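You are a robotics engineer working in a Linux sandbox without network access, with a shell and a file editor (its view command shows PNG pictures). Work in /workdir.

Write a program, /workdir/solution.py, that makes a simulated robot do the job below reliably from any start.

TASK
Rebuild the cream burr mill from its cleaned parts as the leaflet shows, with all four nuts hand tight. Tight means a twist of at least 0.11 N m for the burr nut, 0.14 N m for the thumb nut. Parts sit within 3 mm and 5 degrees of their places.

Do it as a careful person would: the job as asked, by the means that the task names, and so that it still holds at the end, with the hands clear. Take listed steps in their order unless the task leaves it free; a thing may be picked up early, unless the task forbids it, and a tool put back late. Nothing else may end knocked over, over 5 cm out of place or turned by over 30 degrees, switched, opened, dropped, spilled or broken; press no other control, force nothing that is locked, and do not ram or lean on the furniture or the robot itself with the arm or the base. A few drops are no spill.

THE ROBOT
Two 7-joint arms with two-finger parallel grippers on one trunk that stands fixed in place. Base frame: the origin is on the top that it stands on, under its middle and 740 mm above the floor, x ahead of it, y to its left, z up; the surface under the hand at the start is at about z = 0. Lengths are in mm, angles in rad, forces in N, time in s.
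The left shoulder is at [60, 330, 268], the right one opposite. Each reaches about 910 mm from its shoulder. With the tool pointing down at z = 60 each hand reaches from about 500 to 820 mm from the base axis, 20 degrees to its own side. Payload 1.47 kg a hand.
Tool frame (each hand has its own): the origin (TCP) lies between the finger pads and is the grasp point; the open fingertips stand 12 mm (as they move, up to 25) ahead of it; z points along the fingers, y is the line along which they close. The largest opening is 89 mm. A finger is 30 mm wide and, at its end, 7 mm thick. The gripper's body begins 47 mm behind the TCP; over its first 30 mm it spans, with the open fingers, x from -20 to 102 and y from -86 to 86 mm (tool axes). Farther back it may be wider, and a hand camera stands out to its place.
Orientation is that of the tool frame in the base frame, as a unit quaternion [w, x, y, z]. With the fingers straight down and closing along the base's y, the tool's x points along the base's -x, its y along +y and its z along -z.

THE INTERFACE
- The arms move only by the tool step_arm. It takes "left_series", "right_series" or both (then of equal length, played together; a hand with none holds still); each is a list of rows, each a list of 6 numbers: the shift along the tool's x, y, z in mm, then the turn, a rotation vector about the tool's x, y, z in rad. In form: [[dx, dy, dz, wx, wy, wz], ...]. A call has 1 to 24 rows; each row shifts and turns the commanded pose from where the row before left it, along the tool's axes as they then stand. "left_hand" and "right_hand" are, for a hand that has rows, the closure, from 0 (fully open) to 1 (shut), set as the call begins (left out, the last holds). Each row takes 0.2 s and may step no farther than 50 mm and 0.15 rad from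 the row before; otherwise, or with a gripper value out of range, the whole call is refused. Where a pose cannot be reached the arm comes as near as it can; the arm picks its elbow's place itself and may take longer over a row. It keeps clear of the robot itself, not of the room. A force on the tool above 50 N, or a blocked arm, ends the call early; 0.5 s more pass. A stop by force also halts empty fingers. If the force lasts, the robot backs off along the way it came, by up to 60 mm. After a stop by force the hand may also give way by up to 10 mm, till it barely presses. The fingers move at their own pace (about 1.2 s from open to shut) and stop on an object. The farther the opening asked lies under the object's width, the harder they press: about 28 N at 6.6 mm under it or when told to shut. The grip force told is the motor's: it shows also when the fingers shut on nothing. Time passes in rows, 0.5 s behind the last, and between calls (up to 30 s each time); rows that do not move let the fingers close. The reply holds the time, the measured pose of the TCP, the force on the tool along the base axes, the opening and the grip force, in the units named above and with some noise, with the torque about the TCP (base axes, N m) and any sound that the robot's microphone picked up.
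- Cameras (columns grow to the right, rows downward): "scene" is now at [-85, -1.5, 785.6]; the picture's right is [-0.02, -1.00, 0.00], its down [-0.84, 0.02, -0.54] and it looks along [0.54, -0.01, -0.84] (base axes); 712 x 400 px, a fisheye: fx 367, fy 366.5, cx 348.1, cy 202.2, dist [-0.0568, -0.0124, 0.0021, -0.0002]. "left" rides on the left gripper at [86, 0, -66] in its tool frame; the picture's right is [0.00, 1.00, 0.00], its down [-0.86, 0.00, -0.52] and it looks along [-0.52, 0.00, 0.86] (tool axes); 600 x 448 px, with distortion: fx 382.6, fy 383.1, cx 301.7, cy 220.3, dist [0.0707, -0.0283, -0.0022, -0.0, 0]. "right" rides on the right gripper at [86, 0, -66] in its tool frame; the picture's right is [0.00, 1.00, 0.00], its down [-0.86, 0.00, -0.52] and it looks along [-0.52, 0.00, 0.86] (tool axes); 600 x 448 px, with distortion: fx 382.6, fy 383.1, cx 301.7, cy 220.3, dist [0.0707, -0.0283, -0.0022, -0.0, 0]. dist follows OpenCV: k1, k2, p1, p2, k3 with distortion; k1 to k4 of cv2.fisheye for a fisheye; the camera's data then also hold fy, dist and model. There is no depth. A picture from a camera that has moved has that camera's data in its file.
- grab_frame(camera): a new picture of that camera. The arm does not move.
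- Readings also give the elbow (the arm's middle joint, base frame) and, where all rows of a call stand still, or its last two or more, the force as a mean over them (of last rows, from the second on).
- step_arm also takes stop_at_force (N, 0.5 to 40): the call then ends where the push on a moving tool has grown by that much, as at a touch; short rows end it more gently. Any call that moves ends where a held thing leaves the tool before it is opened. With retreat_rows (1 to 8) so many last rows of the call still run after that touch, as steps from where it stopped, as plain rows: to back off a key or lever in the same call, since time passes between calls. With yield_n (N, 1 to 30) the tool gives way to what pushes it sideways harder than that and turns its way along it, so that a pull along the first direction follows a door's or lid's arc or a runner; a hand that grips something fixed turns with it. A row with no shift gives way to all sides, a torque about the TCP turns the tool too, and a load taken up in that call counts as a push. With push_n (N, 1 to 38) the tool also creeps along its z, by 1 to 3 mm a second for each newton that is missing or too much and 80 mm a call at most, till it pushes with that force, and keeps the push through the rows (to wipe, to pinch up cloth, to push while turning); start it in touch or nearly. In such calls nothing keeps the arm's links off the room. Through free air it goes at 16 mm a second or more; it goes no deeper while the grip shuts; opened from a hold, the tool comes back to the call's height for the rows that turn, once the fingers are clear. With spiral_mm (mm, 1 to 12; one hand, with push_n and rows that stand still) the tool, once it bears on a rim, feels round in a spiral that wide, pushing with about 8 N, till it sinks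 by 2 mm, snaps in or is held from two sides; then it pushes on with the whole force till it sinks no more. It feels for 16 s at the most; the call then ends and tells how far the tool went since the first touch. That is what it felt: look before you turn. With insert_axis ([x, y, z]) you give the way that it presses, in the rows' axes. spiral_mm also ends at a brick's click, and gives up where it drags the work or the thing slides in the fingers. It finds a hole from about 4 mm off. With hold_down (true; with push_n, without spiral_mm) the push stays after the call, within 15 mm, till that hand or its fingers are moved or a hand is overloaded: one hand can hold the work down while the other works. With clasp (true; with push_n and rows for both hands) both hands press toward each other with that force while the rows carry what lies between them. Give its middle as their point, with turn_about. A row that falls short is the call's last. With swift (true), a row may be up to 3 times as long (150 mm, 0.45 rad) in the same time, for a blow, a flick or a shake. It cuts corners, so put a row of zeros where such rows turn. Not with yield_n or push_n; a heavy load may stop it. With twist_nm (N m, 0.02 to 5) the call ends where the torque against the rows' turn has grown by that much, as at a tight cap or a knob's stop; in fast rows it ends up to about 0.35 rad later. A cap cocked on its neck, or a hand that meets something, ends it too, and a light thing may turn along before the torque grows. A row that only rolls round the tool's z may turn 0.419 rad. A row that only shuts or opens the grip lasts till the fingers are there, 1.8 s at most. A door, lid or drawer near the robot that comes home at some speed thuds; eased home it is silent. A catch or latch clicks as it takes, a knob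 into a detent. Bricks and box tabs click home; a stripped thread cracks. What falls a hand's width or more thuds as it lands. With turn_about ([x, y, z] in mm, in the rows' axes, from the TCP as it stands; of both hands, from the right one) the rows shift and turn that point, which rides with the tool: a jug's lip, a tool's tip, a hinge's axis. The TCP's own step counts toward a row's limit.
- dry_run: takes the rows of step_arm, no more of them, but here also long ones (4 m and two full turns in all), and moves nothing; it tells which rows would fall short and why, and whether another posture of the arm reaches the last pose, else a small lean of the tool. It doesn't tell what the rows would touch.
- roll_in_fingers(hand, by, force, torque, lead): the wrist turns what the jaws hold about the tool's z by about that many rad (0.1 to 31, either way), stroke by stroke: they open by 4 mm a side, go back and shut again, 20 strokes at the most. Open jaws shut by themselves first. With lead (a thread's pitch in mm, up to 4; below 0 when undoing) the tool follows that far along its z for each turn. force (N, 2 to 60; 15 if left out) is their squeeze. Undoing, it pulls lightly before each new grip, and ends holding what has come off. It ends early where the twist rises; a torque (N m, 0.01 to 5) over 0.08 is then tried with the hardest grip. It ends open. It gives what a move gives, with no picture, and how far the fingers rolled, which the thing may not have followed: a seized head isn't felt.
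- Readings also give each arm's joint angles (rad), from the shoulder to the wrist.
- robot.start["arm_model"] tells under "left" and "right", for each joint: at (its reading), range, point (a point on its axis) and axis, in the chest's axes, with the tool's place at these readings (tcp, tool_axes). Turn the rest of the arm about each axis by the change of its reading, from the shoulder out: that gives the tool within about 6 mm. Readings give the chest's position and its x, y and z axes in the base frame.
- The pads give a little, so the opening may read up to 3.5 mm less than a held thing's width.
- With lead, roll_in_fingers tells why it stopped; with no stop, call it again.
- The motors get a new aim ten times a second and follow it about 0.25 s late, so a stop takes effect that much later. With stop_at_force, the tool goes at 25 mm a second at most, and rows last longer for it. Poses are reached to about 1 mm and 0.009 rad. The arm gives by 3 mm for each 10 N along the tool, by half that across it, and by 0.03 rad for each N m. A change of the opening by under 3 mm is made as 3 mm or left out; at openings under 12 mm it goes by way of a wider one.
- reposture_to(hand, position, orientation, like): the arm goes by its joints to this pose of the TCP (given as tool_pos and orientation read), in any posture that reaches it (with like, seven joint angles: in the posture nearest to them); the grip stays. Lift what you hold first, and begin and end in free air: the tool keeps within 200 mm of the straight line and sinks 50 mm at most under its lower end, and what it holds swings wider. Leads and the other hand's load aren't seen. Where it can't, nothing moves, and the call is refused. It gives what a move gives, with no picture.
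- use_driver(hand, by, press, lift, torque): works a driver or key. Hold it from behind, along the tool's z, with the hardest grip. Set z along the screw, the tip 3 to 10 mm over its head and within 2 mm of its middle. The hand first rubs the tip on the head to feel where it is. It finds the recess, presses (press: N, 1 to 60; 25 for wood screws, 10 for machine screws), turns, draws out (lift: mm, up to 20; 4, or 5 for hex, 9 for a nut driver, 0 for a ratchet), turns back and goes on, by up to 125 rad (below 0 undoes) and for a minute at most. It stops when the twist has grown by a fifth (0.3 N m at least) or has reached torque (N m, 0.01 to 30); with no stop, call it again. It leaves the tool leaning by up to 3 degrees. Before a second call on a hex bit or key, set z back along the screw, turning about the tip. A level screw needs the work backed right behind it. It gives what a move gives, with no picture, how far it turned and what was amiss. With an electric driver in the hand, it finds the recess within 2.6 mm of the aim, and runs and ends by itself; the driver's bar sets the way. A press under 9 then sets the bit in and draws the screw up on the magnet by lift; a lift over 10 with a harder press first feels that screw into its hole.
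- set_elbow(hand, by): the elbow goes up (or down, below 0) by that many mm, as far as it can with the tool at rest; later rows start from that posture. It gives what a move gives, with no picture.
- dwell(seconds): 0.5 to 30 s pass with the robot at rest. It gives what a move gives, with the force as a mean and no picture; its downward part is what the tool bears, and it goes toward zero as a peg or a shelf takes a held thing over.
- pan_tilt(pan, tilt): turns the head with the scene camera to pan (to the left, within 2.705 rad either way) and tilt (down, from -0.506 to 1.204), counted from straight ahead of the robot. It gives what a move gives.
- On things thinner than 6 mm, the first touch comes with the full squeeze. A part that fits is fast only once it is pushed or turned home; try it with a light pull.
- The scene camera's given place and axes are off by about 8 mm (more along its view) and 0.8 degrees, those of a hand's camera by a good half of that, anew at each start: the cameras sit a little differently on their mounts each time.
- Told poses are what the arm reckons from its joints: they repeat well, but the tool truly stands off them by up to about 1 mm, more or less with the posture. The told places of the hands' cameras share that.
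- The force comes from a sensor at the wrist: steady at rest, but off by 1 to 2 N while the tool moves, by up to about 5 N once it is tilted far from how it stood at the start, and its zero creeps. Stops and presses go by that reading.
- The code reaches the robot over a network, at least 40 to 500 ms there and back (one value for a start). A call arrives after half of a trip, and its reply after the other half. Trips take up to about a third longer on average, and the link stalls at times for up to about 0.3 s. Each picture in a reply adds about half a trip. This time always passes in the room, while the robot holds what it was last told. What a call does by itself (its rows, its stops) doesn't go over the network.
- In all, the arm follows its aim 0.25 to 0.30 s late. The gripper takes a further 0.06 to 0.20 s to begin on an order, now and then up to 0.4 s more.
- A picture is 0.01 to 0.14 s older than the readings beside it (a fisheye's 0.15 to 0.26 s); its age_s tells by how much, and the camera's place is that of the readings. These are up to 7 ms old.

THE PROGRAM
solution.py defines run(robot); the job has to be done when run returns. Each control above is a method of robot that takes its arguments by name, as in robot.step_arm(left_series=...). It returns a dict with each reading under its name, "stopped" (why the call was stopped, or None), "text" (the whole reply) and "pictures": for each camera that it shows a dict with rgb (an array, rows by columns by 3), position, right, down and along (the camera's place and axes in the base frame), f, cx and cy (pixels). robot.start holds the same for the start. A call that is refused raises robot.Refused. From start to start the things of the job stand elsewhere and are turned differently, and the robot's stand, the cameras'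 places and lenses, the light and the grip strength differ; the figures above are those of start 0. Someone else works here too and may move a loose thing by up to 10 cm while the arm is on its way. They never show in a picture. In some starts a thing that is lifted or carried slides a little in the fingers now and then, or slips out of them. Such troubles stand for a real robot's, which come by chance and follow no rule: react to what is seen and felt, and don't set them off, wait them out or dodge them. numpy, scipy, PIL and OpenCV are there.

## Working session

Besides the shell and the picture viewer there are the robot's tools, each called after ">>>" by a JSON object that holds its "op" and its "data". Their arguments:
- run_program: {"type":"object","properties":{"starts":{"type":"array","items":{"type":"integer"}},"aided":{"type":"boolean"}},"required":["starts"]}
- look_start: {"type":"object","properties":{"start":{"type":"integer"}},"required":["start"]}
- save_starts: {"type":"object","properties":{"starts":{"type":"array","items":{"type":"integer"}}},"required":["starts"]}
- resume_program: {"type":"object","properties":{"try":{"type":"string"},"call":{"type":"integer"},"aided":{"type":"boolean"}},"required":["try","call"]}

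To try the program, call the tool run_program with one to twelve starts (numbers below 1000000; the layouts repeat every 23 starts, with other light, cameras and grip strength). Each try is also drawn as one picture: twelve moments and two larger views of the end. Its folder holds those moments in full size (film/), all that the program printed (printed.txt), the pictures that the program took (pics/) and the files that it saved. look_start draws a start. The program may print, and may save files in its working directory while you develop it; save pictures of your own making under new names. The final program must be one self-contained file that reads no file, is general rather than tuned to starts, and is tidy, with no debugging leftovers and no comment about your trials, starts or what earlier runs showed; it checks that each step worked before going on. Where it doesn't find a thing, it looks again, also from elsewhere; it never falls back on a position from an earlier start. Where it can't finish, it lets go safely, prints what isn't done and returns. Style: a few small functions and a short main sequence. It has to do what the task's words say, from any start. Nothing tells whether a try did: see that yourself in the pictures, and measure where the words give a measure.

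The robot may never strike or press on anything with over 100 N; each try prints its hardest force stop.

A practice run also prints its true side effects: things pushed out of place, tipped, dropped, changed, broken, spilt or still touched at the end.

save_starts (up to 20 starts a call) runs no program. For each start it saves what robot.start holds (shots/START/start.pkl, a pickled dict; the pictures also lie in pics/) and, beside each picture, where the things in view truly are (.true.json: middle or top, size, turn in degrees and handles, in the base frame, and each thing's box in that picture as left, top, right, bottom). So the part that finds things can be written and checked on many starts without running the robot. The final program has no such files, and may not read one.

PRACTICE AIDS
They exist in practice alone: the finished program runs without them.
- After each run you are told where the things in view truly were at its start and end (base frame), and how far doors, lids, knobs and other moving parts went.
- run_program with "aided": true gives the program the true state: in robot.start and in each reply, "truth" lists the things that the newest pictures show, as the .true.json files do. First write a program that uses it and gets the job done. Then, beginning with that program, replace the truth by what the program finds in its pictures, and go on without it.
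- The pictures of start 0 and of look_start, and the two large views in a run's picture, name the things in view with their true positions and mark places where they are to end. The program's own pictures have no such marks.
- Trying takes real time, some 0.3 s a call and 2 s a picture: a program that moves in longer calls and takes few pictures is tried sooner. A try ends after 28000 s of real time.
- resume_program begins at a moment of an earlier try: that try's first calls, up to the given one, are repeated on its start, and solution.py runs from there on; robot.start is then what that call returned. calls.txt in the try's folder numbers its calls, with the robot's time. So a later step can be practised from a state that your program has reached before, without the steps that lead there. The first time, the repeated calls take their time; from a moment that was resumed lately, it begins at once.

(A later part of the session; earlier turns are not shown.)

>>> {"op": "run_program", "data": {"starts": [5,9,8,11,14,15,22,3,7,4,6,10], "aided": true}}

```text
start 5: the program ran to its end; ended at 1742 s after 1009 calls; force stops 0; side effects: none; picture: runs/042_start5/film.png
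truly, at the start (base frame, mm): burr mill middle [216.0, 250.0, 86.0], turned -142.0 degrees; dosing cup middle [121.0, 89.0, 26.0], turned 56.0 degrees; chute middle [237.0, 44.0, 17.0], turned -88.0 degrees; sweeper wheel middle [355.0, 157.0, 7.0], turned 8.0 degrees; cone burr middle [-131.0, 2.0, 10.0], turned -132.0 degrees; burr carrier middle [370.0, 479.0, 8.0], turned -67.0 degrees; ring burr middle [444.0, 392.0, 11.0], turned -179.0 degrees; spacer middle [398.0, 330.0, 8.0], turned 139.0 degrees; spacer middle [666.0, 410.0, 8.0], turned -33.0 degrees; spacer middle [601.0, 567.0, 8.0], turned -113.0 degrees; bean tube middle [-44.0, 241.0, 35.0], turned -9.0 degrees; bean tube stopper middle [122.0, -178.0, 15.0], turned 67.0 degrees; burr nut middle [44.0, 97.0, 9.0], turned 38.0 degrees; thumb nut middle [575.0, 425.0, 13.0], turned 81.0 degrees; thumb nut middle [551.0, 375.0, 13.0], turned -158.0 degrees; thumb nut middle [274.0, 365.0, 13.0], turned 72.0 degrees
truly, at the end (base frame, mm): burr mill middle [245.0, 259.0, 86.0], turned -158.0 degrees; dosing cup middle [222.0, 316.0, 40.0], turned 108.0 degrees; chute middle [227.0, 302.0, 92.0], turned -158.0 degrees; burr carrier middle [261.0, 219.0, 149.0], turned -158.0 degrees; spacer middle [275.0, 187.0, 133.0], turned -135.0 degrees; spacer middle [285.0, 263.0, 133.0], turned -150.0 degrees; bean tube middle [258.0, 228.0, 192.0], turned -121.0 degrees; bean tube stopper middle [258.0, 228.0, 234.0], turned 119.0 degrees; thumb nut middle [214.0, 234.0, 158.0], turned 87.0 degrees; thumb nut middle [285.0, 263.0, 158.0], turned 127.0 degrees; thumb nut middle [275.0, 188.0, 158.0], turned 117.0 degrees
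The mill is rebuilt.

start 9: the program ran to its end; ended at 1814 s after 1086 calls; force stops 0; side effects: none; picture: runs/042_start9/film.png
truly, at the start (base frame, mm): burr mill middle [227.0, 262.0, 86.0], turned 46.0 degrees; dosing cup middle [29.0, 180.0, 26.0], turned 82.0 degrees; chute middle [432.0, 172.0, 17.0], turned 126.0 degrees; sweeper wheel middle [315.0, 367.0, 7.0], turned 27.0 degrees; cone burr middle [358.0, 182.0, 10.0], turned -23.0 degrees; burr carrier middle [727.0, 364.0, 8.0], turned -28.0 degrees; ring burr middle [395.0, 505.0, 11.0], turned -124.0 degrees; spacer middle [442.0, 292.0, 8.0], turned -71.0 degrees; spacer middle [594.0, 355.0, 8.0], turned -54.0 degrees; spacer middle [515.0, 563.0, 8.0], turned 174.0 degrees; bean tube middle [191.0, 26.0, 35.0], turned 58.0 degrees; bean tube stopper middle [348.0, 31.0, 15.0], turned -89.0 degrees; burr nut middle [143.0, -30.0, 9.0], turned 159.0 degrees; thumb nut middle [555.0, 547.0, 13.0], turned 94.0 degrees; thumb nut middle [349.0, 414.0, 13.0], turned 133.0 degrees; thumb nut middle [455.0, 63.0, 13.0], turned 24.0 degrees
truly, at the end (base frame, mm): burr mill middle [254.0, 262.0, 86.0], turned 54.0 degrees; dosing cup middle [302.0, 226.0, 40.0], turned 112.0 degrees; chute middle [292.0, 235.0, 92.0], turned 54.0 degrees; sweeper wheel middle [227.0, 282.0, 132.0], turned -6.0 degrees; cone burr middle [227.0, 282.0, 149.0], turned 41.0 degrees; burr carrier middle [236.0, 285.0, 149.0], turned -65.0 degrees; ring burr middle [395.0, 505.0, 11.0], turned -124.0 degrees; spacer middle [191.0, 308.0, 133.0], turned -176.0 degrees; spacer middle [222.0, 237.0, 133.0], turned -29.0 degrees; bean tube middle [191.0, 26.0, 35.0], turned 58.0 degrees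; bean tube stopper middle [348.0, 31.0, 15.0], turned -89.0 degrees; burr nut middle [227.0, 281.0, 168.0], turned 20.0 degrees; thumb nut middle [555.0, 547.0, 13.0], turned 94.0 degrees; thumb nut middle [191.0, 307.0, 162.0], turned -82.0 degrees; leaflet middle [247.0, 658.0, 133.0], turned 49.0 degrees
cone burr: it is not where it was; trying again
mill: the mill is not where it was; trying again
thumb nut: it does not come tight; trying again
tion.py", line 1862, in fit
    seat = (insert if bot.grips[hand] else take_again)(bot, reach, step)
  File "solution.py", line 2103, in g
    try: r=f(*a,**k)
           ~^^^^^^^^
  File "solution.py", line 1814, in take_again
    part = raised(seat, as_seated(close_look(bot, hand, seat), seat, step.entry - step.seat[2]).place[2])
                        ~~~~~~~~~^^^^^^^^^^^^^^^^^^^^^^^^^^^^^^^^^^^^^^^^^^^^^^^^^^^^^^^^^^^^^^
  File "solution.py", line 2106, in g
    if after: after(x,r,*a,**k)
              ~~~~~^^^^^^^^^^^^
TypeError: <lambda>() takes 4 positional arguments but 5 were given

start 8: the program ran to its end; ended at 1268 s after 612 calls; force stops 1, the hardest at 52 N; side effects: none; picture: runs/042_start8/film.png
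truly, at the start (base frame, mm): burr mill middle [267.0, 251.0, 86.0], turned 46.0 degrees; dosing cup middle [531.0, 230.0, 26.0], turned -178.0 degrees; chute middle [157.0, 180.0, 17.0], turned 63.0 degrees; sweeper wheel middle [420.0, 137.0, 7.0], turned 90.0 degrees; cone burr middle [-38.0, 151.0, 10.0], turned 64.0 degrees; burr carrier middle [475.0, 381.0, 8.0], turned -55.0 degrees; ring burr middle [582.0, 412.0, 11.0], turned 135.0 degrees; spacer middle [576.0, 538.0, 8.0], turned -32.0 degrees; bean tube middle [191.0, 110.0, 35.0], turned 137.0 degrees; bean tube stopper middle [72.0, -144.0, 15.0], turned -100.0 degrees; burr nut middle [146.0, -92.0, 9.0], turned -22.0 degrees; thumb nut middle [448.0, 525.0, 13.0], turned -163.0 degrees; thumb nut middle [411.0, 319.0, 13.0], turned 153.0 degrees; leaflet middle [209.0, 642.0, 133.0], turned 48.0 degrees
truly, at the end (base frame, mm): burr mill middle [280.0, 231.0, 86.0], turned 43.0 degrees; dosing cup middle [322.0, 186.0, 40.0], turned 149.0 degrees; chute middle [311.0, 196.0, 92.0], turned 43.0 degrees; sweeper wheel middle [258.0, 255.0, 132.0], turned 112.0 degrees; cone burr middle [257.0, 255.0, 149.0], turned 37.0 degrees; burr carrier middle [475.0, 381.0, 8.0], turned -55.0 degrees; ring burr middle [582.0, 412.0, 11.0], turned 135.0 degrees; spacer middle [146.0, 356.0, 8.0], turned -79.0 degrees; spacer middle [576.0, 538.0, 8.0], turned -32.0 degrees; bean tube middle [191.0, 110.0, 35.0], turned 137.0 degrees; bean tube stopper middle [72.0, -144.0, 15.0], turned -100.0 degrees; burr nut middle [257.0, 255.0, 168.0], turned -27.0 degrees; thumb nut middle [448.0, 525.0, 13.0], turned -163.0 degrees; thumb nut middle [175.0, 404.0, 13.0], turned -14.0 degrees; thumb nut middle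 [411.0, 319.0, 13.0], turned 153.0 degrees
cone burr: no free way for the arm; trying again
spacer: the hand met something; trying again
spacer: no hand gets at it; trying again
spacer: the hand does not get there; trying again
spacer: no hand gets at it; trying again
spacer: the hand does not get there; trying again
spacer: no hand gets at it; trying again
spacer: the hand does not get there; trying again
spacer: no hand gets at it; trying again
spacer: the hand met something; trying again
Not done: spacer, spacer, spacer, burr carrier, thumb nut, thumb nut, thumb nut, ring burr, bean tube, stopper

start 11: the program ran to its end; ended at 1462 s after 918 calls; force stops 0; side effects: none; picture: runs/042_start11/film.png
truly, at the start (base frame, mm): burr mill middle [366.0, -60.0, 86.0], turned -43.0 degrees; dosing cup middle [81.0, -156.0, 26.0], turned 144.0 degrees; chute middle [239.0, -12.0, 17.0], turned 71.0 degrees; sweeper wheel middle [340.0, 95.0, 7.0], turned -97.0 degrees; cone burr middle [115.0, -250.0, 10.0], turned -35.0 degrees; burr carrier middle [198.0, -396.0, 8.0], turned 120.0 degrees; ring burr middle [494.0, -348.0, 11.0], turned 17.0 degrees; spacer middle [518.0, -117.0, 8.0], turned 45.0 degrees; spacer middle [385.0, -263.0, 8.0], turned 150.0 degrees; spacer middle [532.0, -512.0, 8.0], turned -131.0 degrees; bean tube middle [43.0, 149.0, 35.0], turned -96.0 degrees; bean tube stopper middle [-108.0, -90.0, 15.0], turned -139.0 degrees; burr nut middle [75.0, 45.0, 9.0], turned -36.0 degrees; thumb nut middle [201.0, -107.0, 13.0], turned 1.0 degrees; thumb nut middle [597.0, -360.0, 13.0], turned 177.0 degrees; thumb nut middle [344.0, -351.0, 13.0], turned 15.0 degrees
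truly, at the end (base frame, mm): burr mill middle [366.0, -60.0, 86.0], turned -43.0 degrees; dosing cup middle [325.0, -104.0, 40.0], turned 57.0 degrees; chute middle [334.0, -94.0, 92.0], turned -43.0 degrees; cone burr middle [388.0, -36.0, 149.0], turned -35.0 degrees; burr carrier middle [391.0, -45.0, 149.0], turned -163.0 degrees; bean tube middle [389.0, -36.0, 192.0], turned -138.0 degrees; bean tube stopper middle [389.0, -36.0, 234.0], turned 163.0 degrees; thumb nut middle [401.0, -78.0, 158.0], turned -141.0 degrees; thumb nut middle [345.0, -26.0, 158.0], turned 69.0 degrees
sweeper wheel: the arm did not keep to its way (stopped in row 4 (left hand): the held thing left the tool; the commanded pose is now the measured one); trying again
cone burr: it is not where it was; trying again
cone burr: it has slipped out of the fingers; trying again
The mill is rebuilt.

start 14: the program ran to its end; ended at 1594 s after 922 calls; force stops 0; side effects: none; picture: runs/042_start14/film.png
truly, at the start (base frame, mm): burr mill middle [454.0, -161.0, 86.0], turned -76.0 degrees; dosing cup middle [233.0, -149.0, 26.0], turned -47.0 degrees; chute middle [492.0, -36.0, 17.0], turned -103.0 degrees; sweeper wheel middle [268.0, 42.0, 7.0], turned 113.0 degrees; cone burr middle [326.0, 178.0, 10.0], turned -86.0 degrees; burr carrier middle [211.0, -287.0, 8.0], turned -75.0 degrees; spacer middle [541.0, -289.0, 8.0], turned -136.0 degrees; bean tube middle [214.0, -47.0, 35.0], turned -111.0 degrees; bean tube stopper middle [204.0, 136.0, 15.0], turned -107.0 degrees; burr nut middle [386.0, 25.0, 9.0], turned -129.0 degrees; thumb nut middle [395.0, -351.0, 13.0], turned -117.0 degrees; thumb nut middle [451.0, -306.0, 13.0], turned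 11.0 degrees; thumb nut middle [435.0, -448.0, 13.0], turned -48.0 degrees; leaflet middle [638.0, -569.0, 133.0], turned -90.0 degrees
truly, at the end (base frame, mm): burr mill middle [454.0, -161.0, 86.0], turned -76.0 degrees; dosing cup middle [395.0, -176.0, 40.0], turned -138.0 degrees; chute middle [408.0, -173.0, 92.0], turned -76.0 degrees; burr carrier middle [483.0, -163.0, 149.0], turned 163.0 degrees; bean tube middle [487.0, -153.0, 192.0], turned 145.0 degrees; bean tube stopper middle [487.0, -153.0, 234.0], turned -153.0 degrees; thumb nut middle [455.0, -122.0, 158.0], turned -77.0 degrees; thumb nut middle [473.0, -196.0, 158.0], turned -21.0 degrees
burr nut: it is not where it was; trying again
ring burr: the arm did not keep to its way (stopped in row 5 (right hand): the held thing left the tool; the commanded pose is now the measured one); trying again
bean tube: the hand met something; trying again
bean tube: the hand met something; trying again
The mill is rebuilt.

start 15: the program ran to its end; ended at 1800 s after 888 calls; force stops 0; side effects: none; picture: runs/042_start15/film.png
truly, at the start (base frame, mm): burr mill middle [315.0, -141.0, 86.0], turned -42.0 degrees; dosing cup middle [-52.0, 121.0, 26.0], turned -54.0 degrees; chute middle [88.0, -197.0, 17.0], turned -33.0 degrees; sweeper wheel middle [461.0, 9.0, 7.0], turned -43.0 degrees; cone burr middle [169.0, 71.0, 10.0], turned -35.0 degrees; burr carrier middle [492.0, -150.0, 8.0], turned -47.0 degrees; ring burr middle [226.0, -300.0, 11.0], turned 15.0 degrees; spacer middle [447.0, -304.0, 8.0], turned -62.0 degrees; spacer middle [485.0, -251.0, 8.0], turned -100.0 degrees; spacer middle [489.0, -348.0, 8.0], turned 47.0 degrees; bean tube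 middle [48.0, 139.0, 35.0], turned -61.0 degrees; bean tube stopper middle [-29.0, -160.0, 15.0], turned 75.0 degrees; burr nut middle [105.0, -19.0, 9.0], turned -46.0 degrees; thumb nut middle [377.0, -267.0, 13.0], turned -177.0 degrees; thumb nut middle [534.0, -270.0, 13.0], turned -14.0 degrees; thumb nut middle [356.0, -377.0, 13.0], turned -70.0 degrees
truly, at the end (base frame, mm): burr mill middle [315.0, -141.0, 86.0], turned -42.0 degrees; dosing cup middle [273.0, -186.0, 40.0], turned 126.0 degrees; chute middle [283.0, -175.0, 92.0], turned -42.0 degrees; burr carrier middle [343.0, -109.0, 149.0], turned -42.0 degrees; bean tube middle [338.0, -116.0, 192.0], turned -149.0 degrees; bean tube stopper middle [338.0, -116.0, 234.0], turned -26.0 degrees; thumb nut middle [366.0, -84.0, 158.0], turned -151.0 degrees; thumb nut middle [294.0, -107.0, 158.0], turned 12.0 degrees; thumb nut middle [350.0, -159.0, 158.0], turned -26.0 degrees
stopper: no free way for the arm; trying again
stopper: it has slipped out of the fingers; trying again
The mill is rebuilt.

start 22: the program ran to its end; ended at 1478 s after 838 calls; force stops 0; side effects: none; picture: runs/042_start22/film.png
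truly, at the start (base frame, mm): burr mill middle [187.0, -201.0, 86.0], turned 90.0 degrees; dosing cup middle [278.0, 230.0, 26.0], turned 83.0 degrees; chute middle [183.0, 124.0, 17.0], turned -14.0 degrees; sweeper wheel middle [363.0, -92.0, 7.0], turned 64.0 degrees; cone burr middle [474.0, 34.0, 10.0], turned -64.0 degrees; burr carrier middle [182.0, -48.0, 8.0], turned -132.0 degrees; ring burr middle [340.0, -196.0, 11.0], turned 140.0 degrees; spacer middle [379.0, -407.0, 8.0], turned -113.0 degrees; bean tube middle [439.0, 458.0, 35.0], turned 38.0 degrees; bean tube stopper middle [540.0, 147.0, 15.0], turned -54.0 degrees; burr nut middle [365.0, 7.0, 9.0], turned 85.0 degrees; thumb nut middle [410.0, -288.0, 13.0], turned -106.0 degrees; thumb nut middle [351.0, -334.0, 13.0], turned -140.0 degrees; leaflet middle [616.0, -366.0, 133.0], turned -91.0 degrees
truly, at the end (base frame, mm): burr mill middle [187.0, -201.0, 86.0], turned 90.0 degrees; dosing cup middle [248.0, -202.0, 40.0], turned 10.0 degrees; chute middle [234.0, -201.0, 92.0], turned 90.0 degrees; sweeper wheel middle [154.0, -201.0, 132.0], turned 49.0 degrees; cone burr middle [154.0, -201.0, 149.0], turned -109.0 degrees; burr carrier middle [144.0, -201.0, 149.0], turned 90.0 degrees; spacer middle [176.0, -163.0, 133.0], turned 37.0 degrees; spacer middle [176.0, -239.0, 133.0], turned -38.0 degrees; spacer middle [110.0, -201.0, 133.0], turned 172.0 degrees; burr nut middle [154.0, -201.0, 168.0], turned 64.0 degrees; thumb nut middle [110.0, -201.0, 159.0], turned -51.0 degrees
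thumb nut: it does not come tight; trying again
tion.py", line 1862, in fit
    seat = (insert if bot.grips[hand] else take_again)(bot, reach, step)
  File "solution.py", line 2103, in g
    try: r=f(*a,**k)
           ~^^^^^^^^
  File "solution.py", line 1814, in take_again
    part = raised(seat, as_seated(close_look(bot, hand, seat), seat, step.entry - step.seat[2]).place[2])
                        ~~~~~~~~~^^^^^^^^^^^^^^^^^^^^^^^^^^^^^^^^^^^^^^^^^^^^^^^^^^^^^^^^^^^^^^
  File "solution.py", line 2106, in g
    if after: after(x,r,*a,**k)
              ~~~~~^^^^^^^^^^^^
TypeError: <lambda>() takes 4 positional arguments but 5 were given

start 3: the program ran to its end; ended at 2935 s after 1820 calls; force stops 0; side effects: bg lid is still touched; picture: runs/042_start3/film.png
truly, at the start (base frame, mm): burr mill middle [365.0, 142.0, 86.0], turned -87.0 degrees; dosing cup middle [148.0, 52.0, 26.0], turned 135.0 degrees; chute middle [137.0, 205.0, 17.0], turned 161.0 degrees; burr carrier middle [425.0, -86.0, 8.0], turned -59.0 degrees; ring burr middle [430.0, -290.0, 11.0], turned -151.0 degrees; spacer middle [325.0, -300.0, 8.0], turned -16.0 degrees; bean tube middle [314.0, 635.0, 35.0], turned -32.0 degrees; bean tube stopper middle [437.0, 297.0, 15.0], turned -35.0 degrees; burr nut middle [423.0, 555.0, 9.0], turned 60.0 degrees; thumb nut middle [134.0, -55.0, 13.0], turned -128.0 degrees; thumb nut middle [222.0, 1.0, 13.0], turned -174.0 degrees; thumb nut middle [267.0, -175.0, 13.0], turned -108.0 degrees; leaflet middle [658.0, -113.0, 133.0], turned -87.0 degrees
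truly, at the end (base frame, mm): burr mill middle [365.0, 142.0, 86.0], turned -87.0 degrees; dosing cup middle [304.0, 138.0, 40.0], turned -54.0 degrees; chute middle [318.0, 140.0, 92.0], turned -87.0 degrees; cone burr middle [398.0, 143.0, 149.0], turned -111.0 degrees; burr carrier middle [408.0, 144.0, 149.0], turned -87.0 degrees; ring burr middle [406.0, 186.0, 997.0], turned 38.0 degrees; spacer middle [442.0, 146.0, 133.0], turned 159.0 degrees; bean tube middle [381.0, 196.0, 1009.0], turned -84.0 degrees; bean tube stopper middle [345.0, 210.0, 1027.0], turned -3.0 degrees; burr nut middle [398.0, 144.0, 168.0], turned 4.0 degrees; thumb nut middle [374.0, 181.0, 158.0], turned 34.0 degrees; thumb nut middle [442.0, 146.0, 158.0], turned -147.0 degrees; thumb nut middle [378.0, 105.0, 158.0], turned -92.0 degrees
cone burr: it is not where it was; trying again
bean tube: the arm did not keep to its way (stopped (left hand): the held thing left the tool; the commanded pose is now the measured one); trying again
bean tube: no hand gets it to its seat; trying again
bean tube: it has slipped out of the fingers; trying again
bean tube: it is not to be seen; trying again
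bean tube: it has slipped out of the fingers; trying again
stopper: the hand met something; trying again
stopper: the hand met something; trying again
stopper: the hand met something; trying again
stopper: the hand met something; trying again
stopper: the hand met something; trying again
stopper: the hand met something; trying again
stopper: the hand met something; trying again
stopper: the hand met something; trying again
stopper: the hand met something; trying again
Not done: stopper

start 7: the program ran to its end; ended at 2567 s after 1293 calls; force stops 0; side effects: bg lid is still touched; picture: runs/042_start7/film.png
truly, at the start (base frame, mm): burr mill middle [380.0, -203.0, 86.0], turned -72.0 degrees; dosing cup middle [225.0, 29.0, 26.0], turned -78.0 degrees; chute middle [158.0, 203.0, 17.0], turned -100.0 degrees; sweeper wheel middle [258.0, -60.0, 7.0], turned -173.0 degrees; cone burr middle [516.0, -73.0, 10.0], turned -8.0 degrees; burr carrier middle [421.0, -398.0, 8.0], turned -127.0 degrees; ring burr middle [272.0, -486.0, 11.0], turned -36.0 degrees; spacer middle [365.0, -534.0, 8.0], turned 122.0 degrees; spacer middle [403.0, -638.0, 8.0], turned 94.0 degrees; spacer middle [114.0, -543.0, 8.0], turned 71.0 degrees; bean tube middle [335.0, 112.0, 35.0], turned 134.0 degrees; bean tube stopper middle [426.0, 238.0, 15.0], turned -104.0 degrees; burr nut middle [513.0, 78.0, 9.0], turned -32.0 degrees; thumb nut middle [239.0, -145.0, 13.0], turned -15.0 degrees; thumb nut middle [201.0, -372.0, 13.0], turned -76.0 degrees; thumb nut middle [237.0, -320.0, 13.0], turned 21.0 degrees
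truly, at the end (base frame, mm): burr mill middle [380.0, -203.0, 86.0], turned -72.0 degrees; dosing cup middle [322.0, -222.0, 40.0], turned -179.0 degrees; chute middle [335.0, -218.0, 92.0], turned -72.0 degrees; cone burr middle [411.0, -193.0, 149.0], turned -27.0 degrees; burr carrier middle [420.0, -190.0, 149.0], turned -72.0 degrees; bean tube middle [380.0, -186.0, 1022.0], turned 113.0 degrees; bean tube stopper middle [340.0, -206.0, 1030.0], turned -88.0 degrees; burr nut middle [411.0, -193.0, 168.0], turned -56.0 degrees; thumb nut middle [453.0, -179.0, 158.0], turned 135.0 degrees; thumb nut middle [402.0, -236.0, 158.0], turned 176.0 degrees; thumb nut middle [378.0, -163.0, 158.0], turned 109.0 degrees
stopper: it has caught on the rim; trying again
stopper: the hand met something; trying again
stopper: the hand met something; trying again
stopper: the hand met something; trying again
stopper: the hand met something; trying again
stopper: the hand met something; trying again
stopper: the hand met something; trying again
stopper: the hand met something; trying again
stopper: the hand met something; trying again
Not done: stopper

start 4: the program ran to its end; ended at 1331 s after 751 calls; force stops 0; side effects: none; picture: runs/042_start4/film.png
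truly, at the start (base frame, mm): burr mill middle [357.0, -27.0, 86.0], turned -32.0 degrees; dosing cup middle [133.0, -142.0, 26.0], turned 150.0 degrees; chute middle [-38.0, 125.0, 17.0], turned -111.0 degrees; sweeper wheel middle [74.0, -56.0, 7.0], turned 17.0 degrees; cone burr middle [204.0, -233.0, 10.0], turned -167.0 degrees; burr carrier middle [486.0, -204.0, 8.0], turned -19.0 degrees; ring burr middle [401.0, -410.0, 11.0], turned 25.0 degrees; spacer middle [372.0, -181.0, 8.0], turned -90.0 degrees; spacer middle [273.0, -207.0, 8.0], turned 94.0 degrees; spacer middle [563.0, -336.0, 8.0], turned -17.0 degrees; bean tube middle [168.0, -27.0, 35.0], turned 25.0 degrees; bean tube stopper middle [86.0, 78.0, 15.0], turned -83.0 degrees; burr nut middle [206.0, -91.0, 9.0], turned 118.0 degrees; thumb nut middle [427.0, -325.0, 13.0], turned -125.0 degrees; thumb nut middle [454.0, -516.0, 13.0], turned 16.0 degrees; thumb nut middle [672.0, -349.0, 13.0], turned -99.0 degrees
truly, at the end (base frame, mm): burr mill middle [357.0, -27.0, 86.0], turned -32.0 degrees; dosing cup middle [325.0, -78.0, 40.0], turned 103.0 degrees; chute middle [332.0, -67.0, 92.0], turned -32.0 degrees; sweeper wheel middle [375.0, 1.0, 132.0], turned 59.0 degrees; cone burr middle [375.0, 1.0, 149.0], turned 162.0 degrees; burr carrier middle [379.0, 10.0, 149.0], turned -32.0 degrees; spacer middle [398.0, 38.0, 133.0], turned 37.0 degrees; spacer middle [331.0, 2.0, 133.0], turned 93.0 degrees; bean tube middle [374.0, 1.0, 192.0], turned -7.0 degrees; bean tube stopper middle [374.0, 2.0, 234.0], turned -9.0 degrees; burr nut middle [375.0, 1.0, 168.0], turned 131.0 degrees; thumb nut middle [398.0, 38.0, 158.0], turned -83.0 degrees; thumb nut middle [395.0,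 -38.0, 158.0], turned 87.0 degrees; thumb nut middle [331.0, 2.0, 158.0], turned -66.0 degrees
The mill is rebuilt.

start 6: the program ran to its end; ended at 1427 s after 889 calls; force stops 0; side effects: none; picture: runs/042_start6/film.png
truly, at the start (base frame, mm): burr mill middle [295.0, 213.0, 86.0], turned -71.0 degrees; dosing cup middle [176.0, 380.0, 26.0], turned 122.0 degrees; chute middle [276.0, 361.0, 17.0], turned -171.0 degrees; sweeper wheel middle [84.0, 656.0, 7.0], turned -146.0 degrees; cone burr middle [388.0, 676.0, 10.0], turned -7.0 degrees; burr carrier middle [329.0, 40.0, 8.0], turned 84.0 degrees; ring burr middle [176.0, 41.0, 11.0], turned -82.0 degrees; spacer middle [340.0, 412.0, 8.0], turned 143.0 degrees; spacer middle [381.0, 346.0, 8.0], turned 9.0 degrees; bean tube middle [289.0, 695.0, 35.0], turned 19.0 degrees; bean tube stopper middle [139.0, 221.0, 15.0], turned 91.0 degrees; burr nut middle [161.0, 515.0, 9.0], turned -25.0 degrees; thumb nut middle [217.0, -143.0, 13.0], turned 43.0 degrees; thumb nut middle [233.0, 10.0, 13.0], turned 72.0 degrees; thumb nut middle [119.0, -159.0, 13.0], turned -101.0 degrees; leaflet middle [547.0, -58.0, 133.0], turned -84.0 degrees
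truly, at the end (base frame, mm): burr mill middle [295.0, 213.0, 86.0], turned -71.0 degrees; dosing cup middle [238.0, 193.0, 40.0], turned -169.0 degrees; chute middle [251.0, 198.0, 92.0], turned -71.0 degrees; burr carrier middle [324.0, 214.0, 149.0], turned 168.0 degrees; ring burr middle [327.0, 224.0, 157.0], turned -34.0 degrees; spacer middle [293.0, 252.0, 133.0], turned -66.0 degrees; spacer middle [369.0, 238.0, 133.0], turned -94.0 degrees; bean tube middle [327.0, 224.0, 192.0], turned -68.0 degrees; bean tube stopper middle [327.0, 225.0, 234.0], turned 79.0 degrees; burr nut middle [327.0, 224.0, 168.0], turned -55.0 degrees; thumb nut middle [293.0, 253.0, 158.0], turned 101.0 degrees; thumb nut middle [368.0, 238.0, 158.0], turned -3.0 degrees; thumb nut middle [318.0, 181.0, 158.0], turned -56.0 degrees
burr nut: it has slipped out of the fingers; trying again
The mill is rebuilt.

start 10: the program ran to its end; ended at 1372 s after 748 calls; force stops 0; side effects: none; picture: runs/042_start10/film.png
truly, at the start (base frame, mm): burr mill middle [417.0, 159.0, 86.0], turned -80.0 degrees; dosing cup middle [133.0, 17.0, 26.0], turned -118.0 degrees; chute middle [261.0, 172.0, 17.0], turned 138.0 degrees; sweeper wheel middle [401.0, 459.0, 7.0], turned -14.0 degrees; cone burr middle [512.0, 556.0, 10.0], turned -166.0 degrees; burr carrier middle [326.0, -24.0, 8.0], turned -80.0 degrees; ring burr middle [197.0, -163.0, 11.0], turned 17.0 degrees; bean tube middle [527.0, 390.0, 35.0], turned -155.0 degrees; bean tube stopper middle [378.0, 303.0, 15.0], turned -2.0 degrees; burr nut middle [538.0, 293.0, 9.0], turned -83.0 degrees; thumb nut middle [313.0, -225.0, 13.0], turned -53.0 degrees; thumb nut middle [349.0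, -306.0, 13.0], turned 180.0 degrees; thumb nut middle [428.0, -61.0, 13.0], turned -33.0 degrees; leaflet middle [602.0, -231.0, 133.0], turned -86.0 degrees
truly, at the end (base frame, mm): burr mill middle [417.0, 159.0, 86.0], turned -80.0 degrees; dosing cup middle [357.0, 148.0, 40.0], turned 57.0 degrees; chute middle [371.0, 152.0, 92.0], turned -80.0 degrees; burr carrier middle [460.0, 167.0, 149.0], turned -81.0 degrees; spacer middle [435.0, 123.0, 133.0], turned -149.0 degrees; spacer middle [422.0, 199.0, 133.0], turned -24.0 degrees; bean tube middle [450.0, 165.0, 192.0], turned 169.0 degrees; bean tube stopper middle [450.0, 165.0, 234.0], turned -37.0 degrees; thumb nut middle [422.0, 199.0, 158.0], turned -15.0 degrees; thumb nut middle [435.0, 124.0, 158.0], turned -160.0 degrees; thumb nut middle [493.0, 172.0, 158.0], turned -30.0 degrees
ring burr: it is not where it was; trying again
The mill is rebuilt.
```

```bash
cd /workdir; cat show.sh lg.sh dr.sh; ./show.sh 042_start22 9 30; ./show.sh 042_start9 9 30
```

```text
#!/bin/bash
# show.sh RUN step nlines [grep -v pattern]
echo == $1 step $2; awk -v S="STEP $2 " 'index($0,S){c++} /STEP/&&!index($0,S)&&c{exit} c' runs/$1/ev.txt | grep -v "${4:-spot\|took}" | cut -c1-${W:-120} | head -$3
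#!/bin/bash
# lg.sh RUN from to
awk -v a=$2 -v b=$3 '$1>=a && $1<=b' runs/$1/log.txt | grep -v grab_frame | sed "s/q \[[^]]*\]//; s/step_arm//; s/_series'//; s/'//g; s/the force on the tool changed by as much as was asked.*/touch/; s/stop_at_force/sf/" | cut -c1-${W:-200}
#!/bin/bash
# dr.sh START kind nlines : the log of a drop
echo "== $1 $2"; awk -v K="DROP $2" 'index($0,K){c++} c==1&&/RESULT/{exit} c==1' runs/${R:-041}_start$1/ev.txt | grep -v "${4:-spot\|took\|STEP\|x stand_up\|x carry_out\|x take it stands}" | sed 's/ cost [0-9.]*//; s/burr //g; s/ burr//g; s/bean //g;s/dosing //g' | cut -c1-110 | head -$3
== 042_start22 step 9
462 STEP 9 thumb nut t=865 real=978
462  take left pitch -0.3 cost 0.6 [ 214.8 -394.7]
486   lower -0.20270663657630195 F [-0.5  0.2  0.9]
488  take right pitch 0.0 cost 0.5 [ 351.4 -333.6]
508   lower -0.39888924937528714 F [-0.7 -0.9  0.7]
510  take left pitch 0.0 cost 0.9 [ 410. -230.]
533   grip [-0.1 -0.   1.5] t1 e(1.0,0.7,0.1) 0.54/0.63
533   mill [0.2 0.8 0. ] e(0.6,0.7,0.0) y0.0 0.72/0.24 seat [0. 0. 0.]
536   grip [0. 0. 0.] t0 e(0.8,0.5,-0.1) 0.54/0.63
536   mill [ 0.  -0.1  0. ] e(0.6,0.7,0.0) y0.0 0.68/0.23 seat [0. 0. 0.]
538   lower [ -0.1  43.8 150.5] F [-0.4  0.   0.2]
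832   x screw_down it does not come tight
834   x fit it does not come tight
834   x carry_out it does not come tight
834 STEP 9 thumb nut t=1473 real=2192
837   mill [-0.1 -0.   0. ] e(0.5,0.7,0.0) y0.0 0.70/0.24 seat [0. 0. 0.]
838 Traceback (most recent call last):
  File "solution.py", line 2138, in run
    else: _run(robot)
          ~~~~^^^^^^^
  File "solution.py", line 2045, in run
    assemble(bot)
    ~~~~~~~~^^^^^
  File "solution.py", line 2030, in assemble
    carry_out(bot, step)
    ~~~~~~~~~^^^^^^^^^^^
  File "solution.py", line 2103, in g
    try: r=f(*a,**k)
           ~^^^^^^^^
  File "solution.py", line 2008, in carry_out
== 042_start9 step 9
729 STEP 9 thumb nut t=1313 real=1555
729  take left pitch 0.0 cost 0.6 [348.2 414.2]
753   lower -0.4977454385322986 F [-0.2  0.1  0.7]
755  take right pitch 0.0 cost 0.3 [489.1 187.6]
778   grip [0. 0. 0.] t0 e(1.5,0.5,-0.2) 0.38/0.67
778   mill [3.5 1.1 0. ] e(1.6,1.7,0.0) y0.2 0.53/0.56 seat [0. 0. 0.]
782   grip [0. 0. 0.] t0 e(1.8,0.6,-0.1) 0.29/0.67
782   mill [-0.  -0.1  0. ] e(1.6,1.6,0.0) y0.2 0.48/0.58 seat [0. 0. 0.]
784   lower [ -0.5  43.7 155.8] F [ 0.7 -0.5 -0.6]
786   lower [ -0.4  43.7 149.3] F [0.8 0.  0.1]
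1080   x screw_down it does not come tight
1082   x fit it does not come tight
1082   x carry_out it does not come tight
1082 STEP 9 thumb nut t=1810 real=2453
1085   mill [0.1 0.1 0. ] e(1.6,1.7,0.0) y0.2 0.56/0.57 seat [0. 0. 0.]
1086 Traceback (most recent call last):
  File "solution.py", line 2138, in run
    else: _run(robot)
          ~~~~^^^^^^^
  File "solution.py", line 2045, in run
    assemble(bot)
    ~~~~~~~~^^^^^
  File "solution.py", line 2030, in assemble
    carry_out(bot, step)
    ~~~~~~~~~^^^^^^^^^^^
  File "solution.py", line 2103, in g
    try: r=f(*a,**k)
           ~^^^^^^^^
  File "solution.py", line 2008, in carry_out
    return fit(bot, best_of(seat_reaches(bot, step)), step)
```

```bash
cd /workdir; W=330; export W; awk '$1>=537 && $1<=552' runs/042_start22/log.txt | cut -c1-330; echo ...; awk '$1>=826 && $1<=834' runs/042_start22/log.txt | cut -c1-260; echo; awk '$1>=783 && $1<=796' runs/042_start9/log.txt | cut -c1-300
```

```text
537 1005.6 step_arm {'left_series': (1, [0.87, -0.1, 9.95, -0.0, -0.0, -0.0]), 'stop_at_force': 6} [  0.   43.2 201.6] F [ 0.1 -0.2  0.1] Tz -0.01 gap 21.2 27.0 q [1.44, 0.22, 0.04, 1.84, -0.0, 1.07, 0.43] 
538 1008.5 step_arm {'left_series': (12, [-0.11, -0.13, 16.85, 0.0, 0.0, 0.0]), 'stop_at_force': 4} [ -0.2  43.5 190.7] F [-0.4  0.   0.2] Tz -0.02 gap 21.2 26.8 q [1.44, 0.24, 0.04, 1.86, -0.0, 1.04, 0.43] stopped in row 10 (left hand): the force on the tool changed by as much as was asked; the commanded pose now lies on the ro
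539 1009.6 step_arm {'left_series': (1, [0.0, 0.0, 0.0, 0.0, 0.0, 0.1]), 'twist_nm': 0.12} [ -0.3  43.5 190.7] F [0.1 0.2 0.1] Tz -0.01 gap 21.2 27.5 q [1.43, 0.24, 0.05, 1.86, -0.01, 1.04, 0.34] 
540 1011.2 step_arm {'left_series': (3, [0.0, 0.0, 0.01, 0.0, 0.0, -0.19]), 'left_hand': 0.6629213483146068} [ -0.6  43.6 190.4] F [0.  0.6 0.2] Tz -0.02 gap 30.4 0.0 q [1.44, 0.24, 0.04, 1.85, 0.0, 1.04, 0.52] 
541 1012.7 step_arm {'left_series': (1, [0.0, 0.0, 0.0, 0.0, 0.0, 0.0]), 'left_hand': 0.8539325842696629} [ -0.5  43.2 190.4] F [0.  0.5 0.1] Tz -0.01 gap 22.0 23.6 q [1.44, 0.24, 0.04, 1.85, 0.0, 1.05, 0.52] 
542 1013.8 step_arm {'left_series': (1, [0.0, 0.0, 0.0, 0.0, 0.0, 0.2]), 'twist_nm': 0.12} [ -0.6  43.3 190.4] F [ 0.4 -0.2  0.2] Tz -0.01 gap 22.0 23.2 q [1.41, 0.24, 0.06, 1.85, -0.01, 1.05, 0.32] 
543 1015.7 step_arm {'left_series': (3, [0.0, 0.0, 0.03, 0.0, 0.0, -0.2]), 'left_hand': 0.6629213483146068} [ -0.5  43.1 191.2] F [-0.1  0.3  0.3] Tz -0.02 gap 29.9 0.1 q [1.43, 0.24, 0.05, 1.85, -0.0, 1.05, 0.52] 
544 1017.7 step_arm {'left_series': (1, [0.0, 0.0, 0.0, 0.0, 0.0, 0.0]), 'left_hand': 0.8539325842696629} [ -0.6  43.2 190.3] F [0.  0.2 0.5] Tz -0.01 gap 21.5 27.6 q [1.43, 0.24, 0.05, 1.85, -0.0, 1.05, 0.52] 
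545 1018.8 step_arm {'left_series': (1, [0.0, 0.0, 0.0, 0.0, 0.0, 0.2]), 'twist_nm': 0.12} [ -0.7  43.3 190.3] F [-0.2 -0.4  0.4] Tz 0.0 gap 21.5 27.7 q [1.4, 0.24, 0.07, 1.85, -0.01, 1.05, 0.33] 
546 1020.4 step_arm {'left_series': (3, [0.0, 0.0, 0.02, 0.0, 0.0, -0.2]), 'left_hand': 0.6629213483146068} [ -0.3  43.5 190.9] F [-0.3 -0.1  0.8] Tz -0.03 gap 29.6 0.1 q [1.42, 0.24, 0.06, 1.85, -0.0, 1.05, 0.52] 
547 1022.6 step_arm {'left_series': (1, [0.0, 0.0, 0.0, 0.0, 0.0, 0.0]), 'left_hand': 0.8539325842696629} [ -0.3  43.4 191.2] F [-0.1  0.5  0.4] Tz -0.04 gap 21.5 26.8 q [1.42, 0.24, 0.06, 1.85, -0.01, 1.05, 0.52] 
548 1023.7 step_arm {'left_series': (1, [0.0, 0.0, 0.0, 0.0, 0.0, 0.2]), 'twist_nm': 0.12} [ -0.3  43.4 191.2] F [0.  0.1 0.4] Tz -0.01 gap 21.5 27.5 q [1.4, 0.24, 0.08, 1.85, -0.01, 1.05, 0.33] 
549 1025.5 step_arm {'left_series': (3, [0.0, 0.0, 0.02, 0.0, 0.0, -0.19]), 'left_hand': 0.6629213483146068} [ -0.4  43.1 191.1] F [0.1 0.1 0.2] Tz -0.02 gap 30.4 0.0 q [1.41, 0.24, 0.07, 1.85, -0.01, 1.04, 0.52] 
550 1027.2 step_arm {'left_series': (1, [0.0, 0.0, 0.0, 0.0, 0.0, 0.0]), 'left_hand': 0.8539325842696629} [ -0.5  43.2 191. ] F [-0.1 -0.2  0. ] Tz -0.01 gap 22.0 23.2 q [1.41, 0.24, 0.07, 1.85, -0.01, 1.04, 0.52] 
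551 1028.3 step_arm {'left_series': (1, [0.0, 0.0, 0.0, 0.0, 0.0, 0.2]), 'twist_nm': 0.12} [ -0.6  43.3 191. ] F [ 0.1 -0.1  0.6] Tz -0.02 gap 22.0 23.4 q [1.38, 0.24, 0.1, 1.85, -0.01, 1.05, 0.32] 
552 1030.2 step_arm {'left_series': (3, [0.0, 0.0, 0.03, 0.0, 0.0, -0.2]), 'left_hand': 0.6629213483146068} [ -0.6  43.  190.9] F [0.1 0.1 0.1] Tz -0.02 gap 29.9 0.1 q [1.4, 0.24, 0.08, 1.85, -0.01, 1.04, 0.52] 
...
826 1459.9 step_arm {'left_series': (1, [0.0, 0.0, 0.0, 0.0, 0.0, 0.0]), 'left_hand': 0.8539325842696629} [ -1.   43.2 190.5] F [-0.2  0.2 -0.1] Tz -0.01 gap 22.0 23.6 q [1.41, 0.24, 0.06, 1.85, -0.01, 1.04, 0.52] 
827 1461.0 step_arm {'left_series': (1, [0.0, 0.0, 0.0, 0.0, 0.0, 0.2]), 'twist_nm': 0.12} [ -1.1  43.4 190.4] F [-0.1 -0.1  0.1] Tz -0.02 gap 22.0 24.0 q [1.39, 0.24, 0.09, 1.85, -0.01, 1.04, 0.32] 
828 1462.8 step_arm {'left_series': (3, [0.0, 0.0, 0.03, 0.0, 0.0, -0.2]), 'left_hand': 0.6629213483146068} [ -0.9  43.2 190.3] F [ 0.2  0.1 -0.1] Tz -0.02 gap 29.9 0.1 q [1.4, 0.24, 0.08, 1.85, -0.01, 1.04, 0.52] 
829 1465.0 step_arm {'left_series': (1, [0.0, 0.0, 0.0, 0.0, 0.0, 0.0]), 'left_hand': 0.8539325842696629} [ -0.5  43.5 190.4] F [-0.5 -0.1 -0.1] Tz -0.01 gap 21.2 27.3 q [1.4, 0.24, 0.08, 1.86, -0.01, 1.04, 0.52] 
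830 1466.1 step_arm {'left_series': (1, [0.0, 0.0, 0.0, 0.0, 0.0, 0.2]), 'twist_nm': 0.12} [ -0.6  43.6 190.4] F [-0.3 -0.1 -0.5] Tz 0.0 gap 21.2 27.2 q [1.38, 0.24, 0.1, 1.85, -0.02, 1.04, 0.33] 
831 1467.8 step_arm {'left_series': (3, [0.0, 0.0, 0.03, 0.0, 0.0, -0.2]), 'left_hand': 0.6629213483146068} [ -0.7  43.6 190.3] F [ 0.1  0.1 -0.1] Tz -0.02 gap 30.4 0.1 q [1.39, 0.24, 0.09, 1.86, -0.01, 1.04, 0.52] 
832 1469.5 step_arm {'left_series': (1, [0.0, 0.0, 0.0, 0.0, 0.0, 0.0]), 'left_hand': 0.8539325842696629} [ -0.6  43.5 190.2] F [0.5 0.7 0.1] Tz -0.02 gap 22.0 23.9 q [1.39, 0.24, 0.09, 1.86, -0.01, 1.04, 0.52] 
833 1470.7 step_arm {'left_series': (1, [0.0, 0.0, 0.0, 0.0, 0.0, 0.0]), 'left_hand': 0.6629213483146068} [ -0.6  43.6 190.2] F [-0.2  0.2 -0.2] Tz -0.02 gap 29.9 0.1 q [1.39, 0.24, 0.09, 1.86, -0.01, 1.04, 0.52] 
834 1473.4 step_arm {'left_series': (3, [0.05, 0.5, -46.36, 0.0, 0.0, 0.0]), 'stop_at_force': 10} [ -0.3  43.6 237.6] F [-0.2  0.2 -0.4] Tz -0.03 gap 29.9 0.1 q [1.38, 0.2, 0.1, 1.77, -0.01, 1.17, 0.52] 

783 1404.5 step_arm {'right_series': (1, [0.43, -0.74, 9.9, -0.0, 0.0, -0.01]), 'stop_at_force': 6} [ -0.5  43.9 203.1] F [ 0.7 -0.4 -0.6] Tz -0.01 gap 22.0 27.5 q [1.37, 0.68, -0.01, 1.15, 0.0, 1.31, -2.46] 
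784 1406.7 step_arm {'right_series': (12, [0.02, 0.04, 17.4, 0.0, 0.0, 0.0]), 'stop_at_force': 4} [ -0.8  44.5 196.9] F [ 0.7 -0.5 -0.6] Tz -0.02 gap 22.0 27.5 q [1.37, 0.68, -0.0, 1.16, 0.0, 1.3, -2.45] stopped in row 8 (right hand): the force on the tool changed by as much as was asked; the comman
785 1412.8 step_arm {'right_series': (6, [0.0, 0.0, 0.0, 0.0, 0.0, 0.0]), 'push_n': 8, 'spiral_mm': 3} [ -1.9  44.1 190.4] F [ 0.3 -0.3 -0.3] Tz -0.02 gap 22.0 27.7 q [1.36, 0.65, 0.01, 1.25, -0.01, 1.22, -2.45] the right tool went since the first touch: [-0.1, -0.6, -0.5] | stopped in row 6 (right 
786 1414.4 step_arm {'right_series': (4, [0.11, -0.08, 4.72, 0.0, 0.0, 0.0]), 'stop_at_force': 4} [ -1.9  44.1 190.4] F [0.8 0.  0.1] Tz -0.03 gap 22.0 27.3 q [1.36, 0.65, 0.01, 1.25, -0.01, 1.22, -2.45] stopped in row 4 (right hand): the force on the tool changed by as much as was asked; the comman
787 1415.3 step_arm {'right_series': (1, [0.0, 0.0, 0.0, 0.0, 0.0, 0.0]), 'twist_nm': 0.12} [ -1.9  44.1 190.4] F [ 0.9  0.  -0.1] Tz -0.03 gap 22.0 27.1 q [1.36, 0.65, 0.01, 1.25, -0.01, 1.22, -2.45] 
788 1416.8 step_arm {'right_series': (3, [0.0, 0.0, 0.0, 0.0, 0.0, 0.0]), 'right_hand': 0.6629213483146068} [ -1.9  44.1 190.4] F [ 0.9 -0.3 -0.2] Tz -0.01 gap 30.0 0.0 q [1.36, 0.65, 0.01, 1.25, -0.01, 1.22, -2.45] 
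789 1418.1 step_arm {'right_series': (1, [0.0, 0.0, 0.0, 0.0, 0.0, 0.0]), 'right_hand': 0.8539325842696629} [ -1.9  44.1 190.4] F [ 1.  -0.2 -0.2] Tz -0.01 gap 22.0 22.5 q [1.36, 0.65, 0.01, 1.25, -0.01, 1.22, -2.45] 
790 1419.0 step_arm {'right_series': (1, [0.0, 0.0, 0.0, 0.0, 0.0, 0.0]), 'twist_nm': 0.12} [ -1.9  44.1 190.4] F [ 0.9 -0.1 -0.2] Tz -0.01 gap 22.0 23.0 q [1.36, 0.65, 0.01, 1.25, -0.01, 1.22, -2.45] 
791 1420.6 step_arm {'right_series': (3, [0.0, 0.0, 0.0, 0.0, 0.0, 0.0]), 'right_hand': 0.6629213483146068} [ -1.9  44.1 190.4] F [ 0.9 -0.2 -0.2] Tz -0.01 gap 30.0 0.0 q [1.36, 0.65, 0.01, 1.25, -0.01, 1.22, -2.45] 
792 1421.9 step_arm {'right_series': (1, [0.0, 0.0, 0.0, 0.0, 0.0, 0.0]), 'right_hand': 0.8539325842696629} [ -1.9  44.1 190.4] F [ 0.9 -0.2 -0.1] Tz -0.01 gap 22.0 22.6 q [1.36, 0.65, 0.01, 1.25, -0.01, 1.22, -2.45] 
793 1422.9 step_arm {'right_series': (1, [0.0, 0.0, 0.0, 0.0, 0.0, 0.0]), 'twist_nm': 0.12} [ -1.9  44.1 190.4] F [ 1.  -0.2 -0.1] Tz -0.01 gap 22.0 22.4 q [1.36, 0.65, 0.01, 1.25, -0.01, 1.22, -2.45] 
794 1424.4 step_arm {'right_series': (3, [0.0, 0.0, 0.0, 0.0, 0.0, 0.0]), 'right_hand': 0.6629213483146068} [ -1.9  44.1 190.3] F [ 1.  -0.3 -0.3] Tz -0.01 gap 30.0 0.1 q [1.36, 0.65, 0.01, 1.25, -0.01, 1.22, -2.45] 
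795 1425.8 step_arm {'right_series': (1, [0.0, 0.0, 0.0, 0.0, 0.0, 0.0]), 'right_hand': 0.8539325842696629} [ -1.9  44.1 190.4] F [ 0.9 -0.3 -0.2] Tz -0.01 gap 22.0 22.3 q [1.36, 0.65, 0.01, 1.25, -0.01, 1.22, -2.45] 
796 1426.7 step_arm {'right_series': (1, [0.0, 0.0, 0.0, 0.0, 0.0, 0.0]), 'twist_nm': 0.12} [ -1.9  44.1 190.4] F [ 1.1 -0.2 -0.3] Tz -0.01 gap 22.0 21.8 q [1.36, 0.65, 0.01, 1.25, -0.01, 1.22, -2.45] 
```

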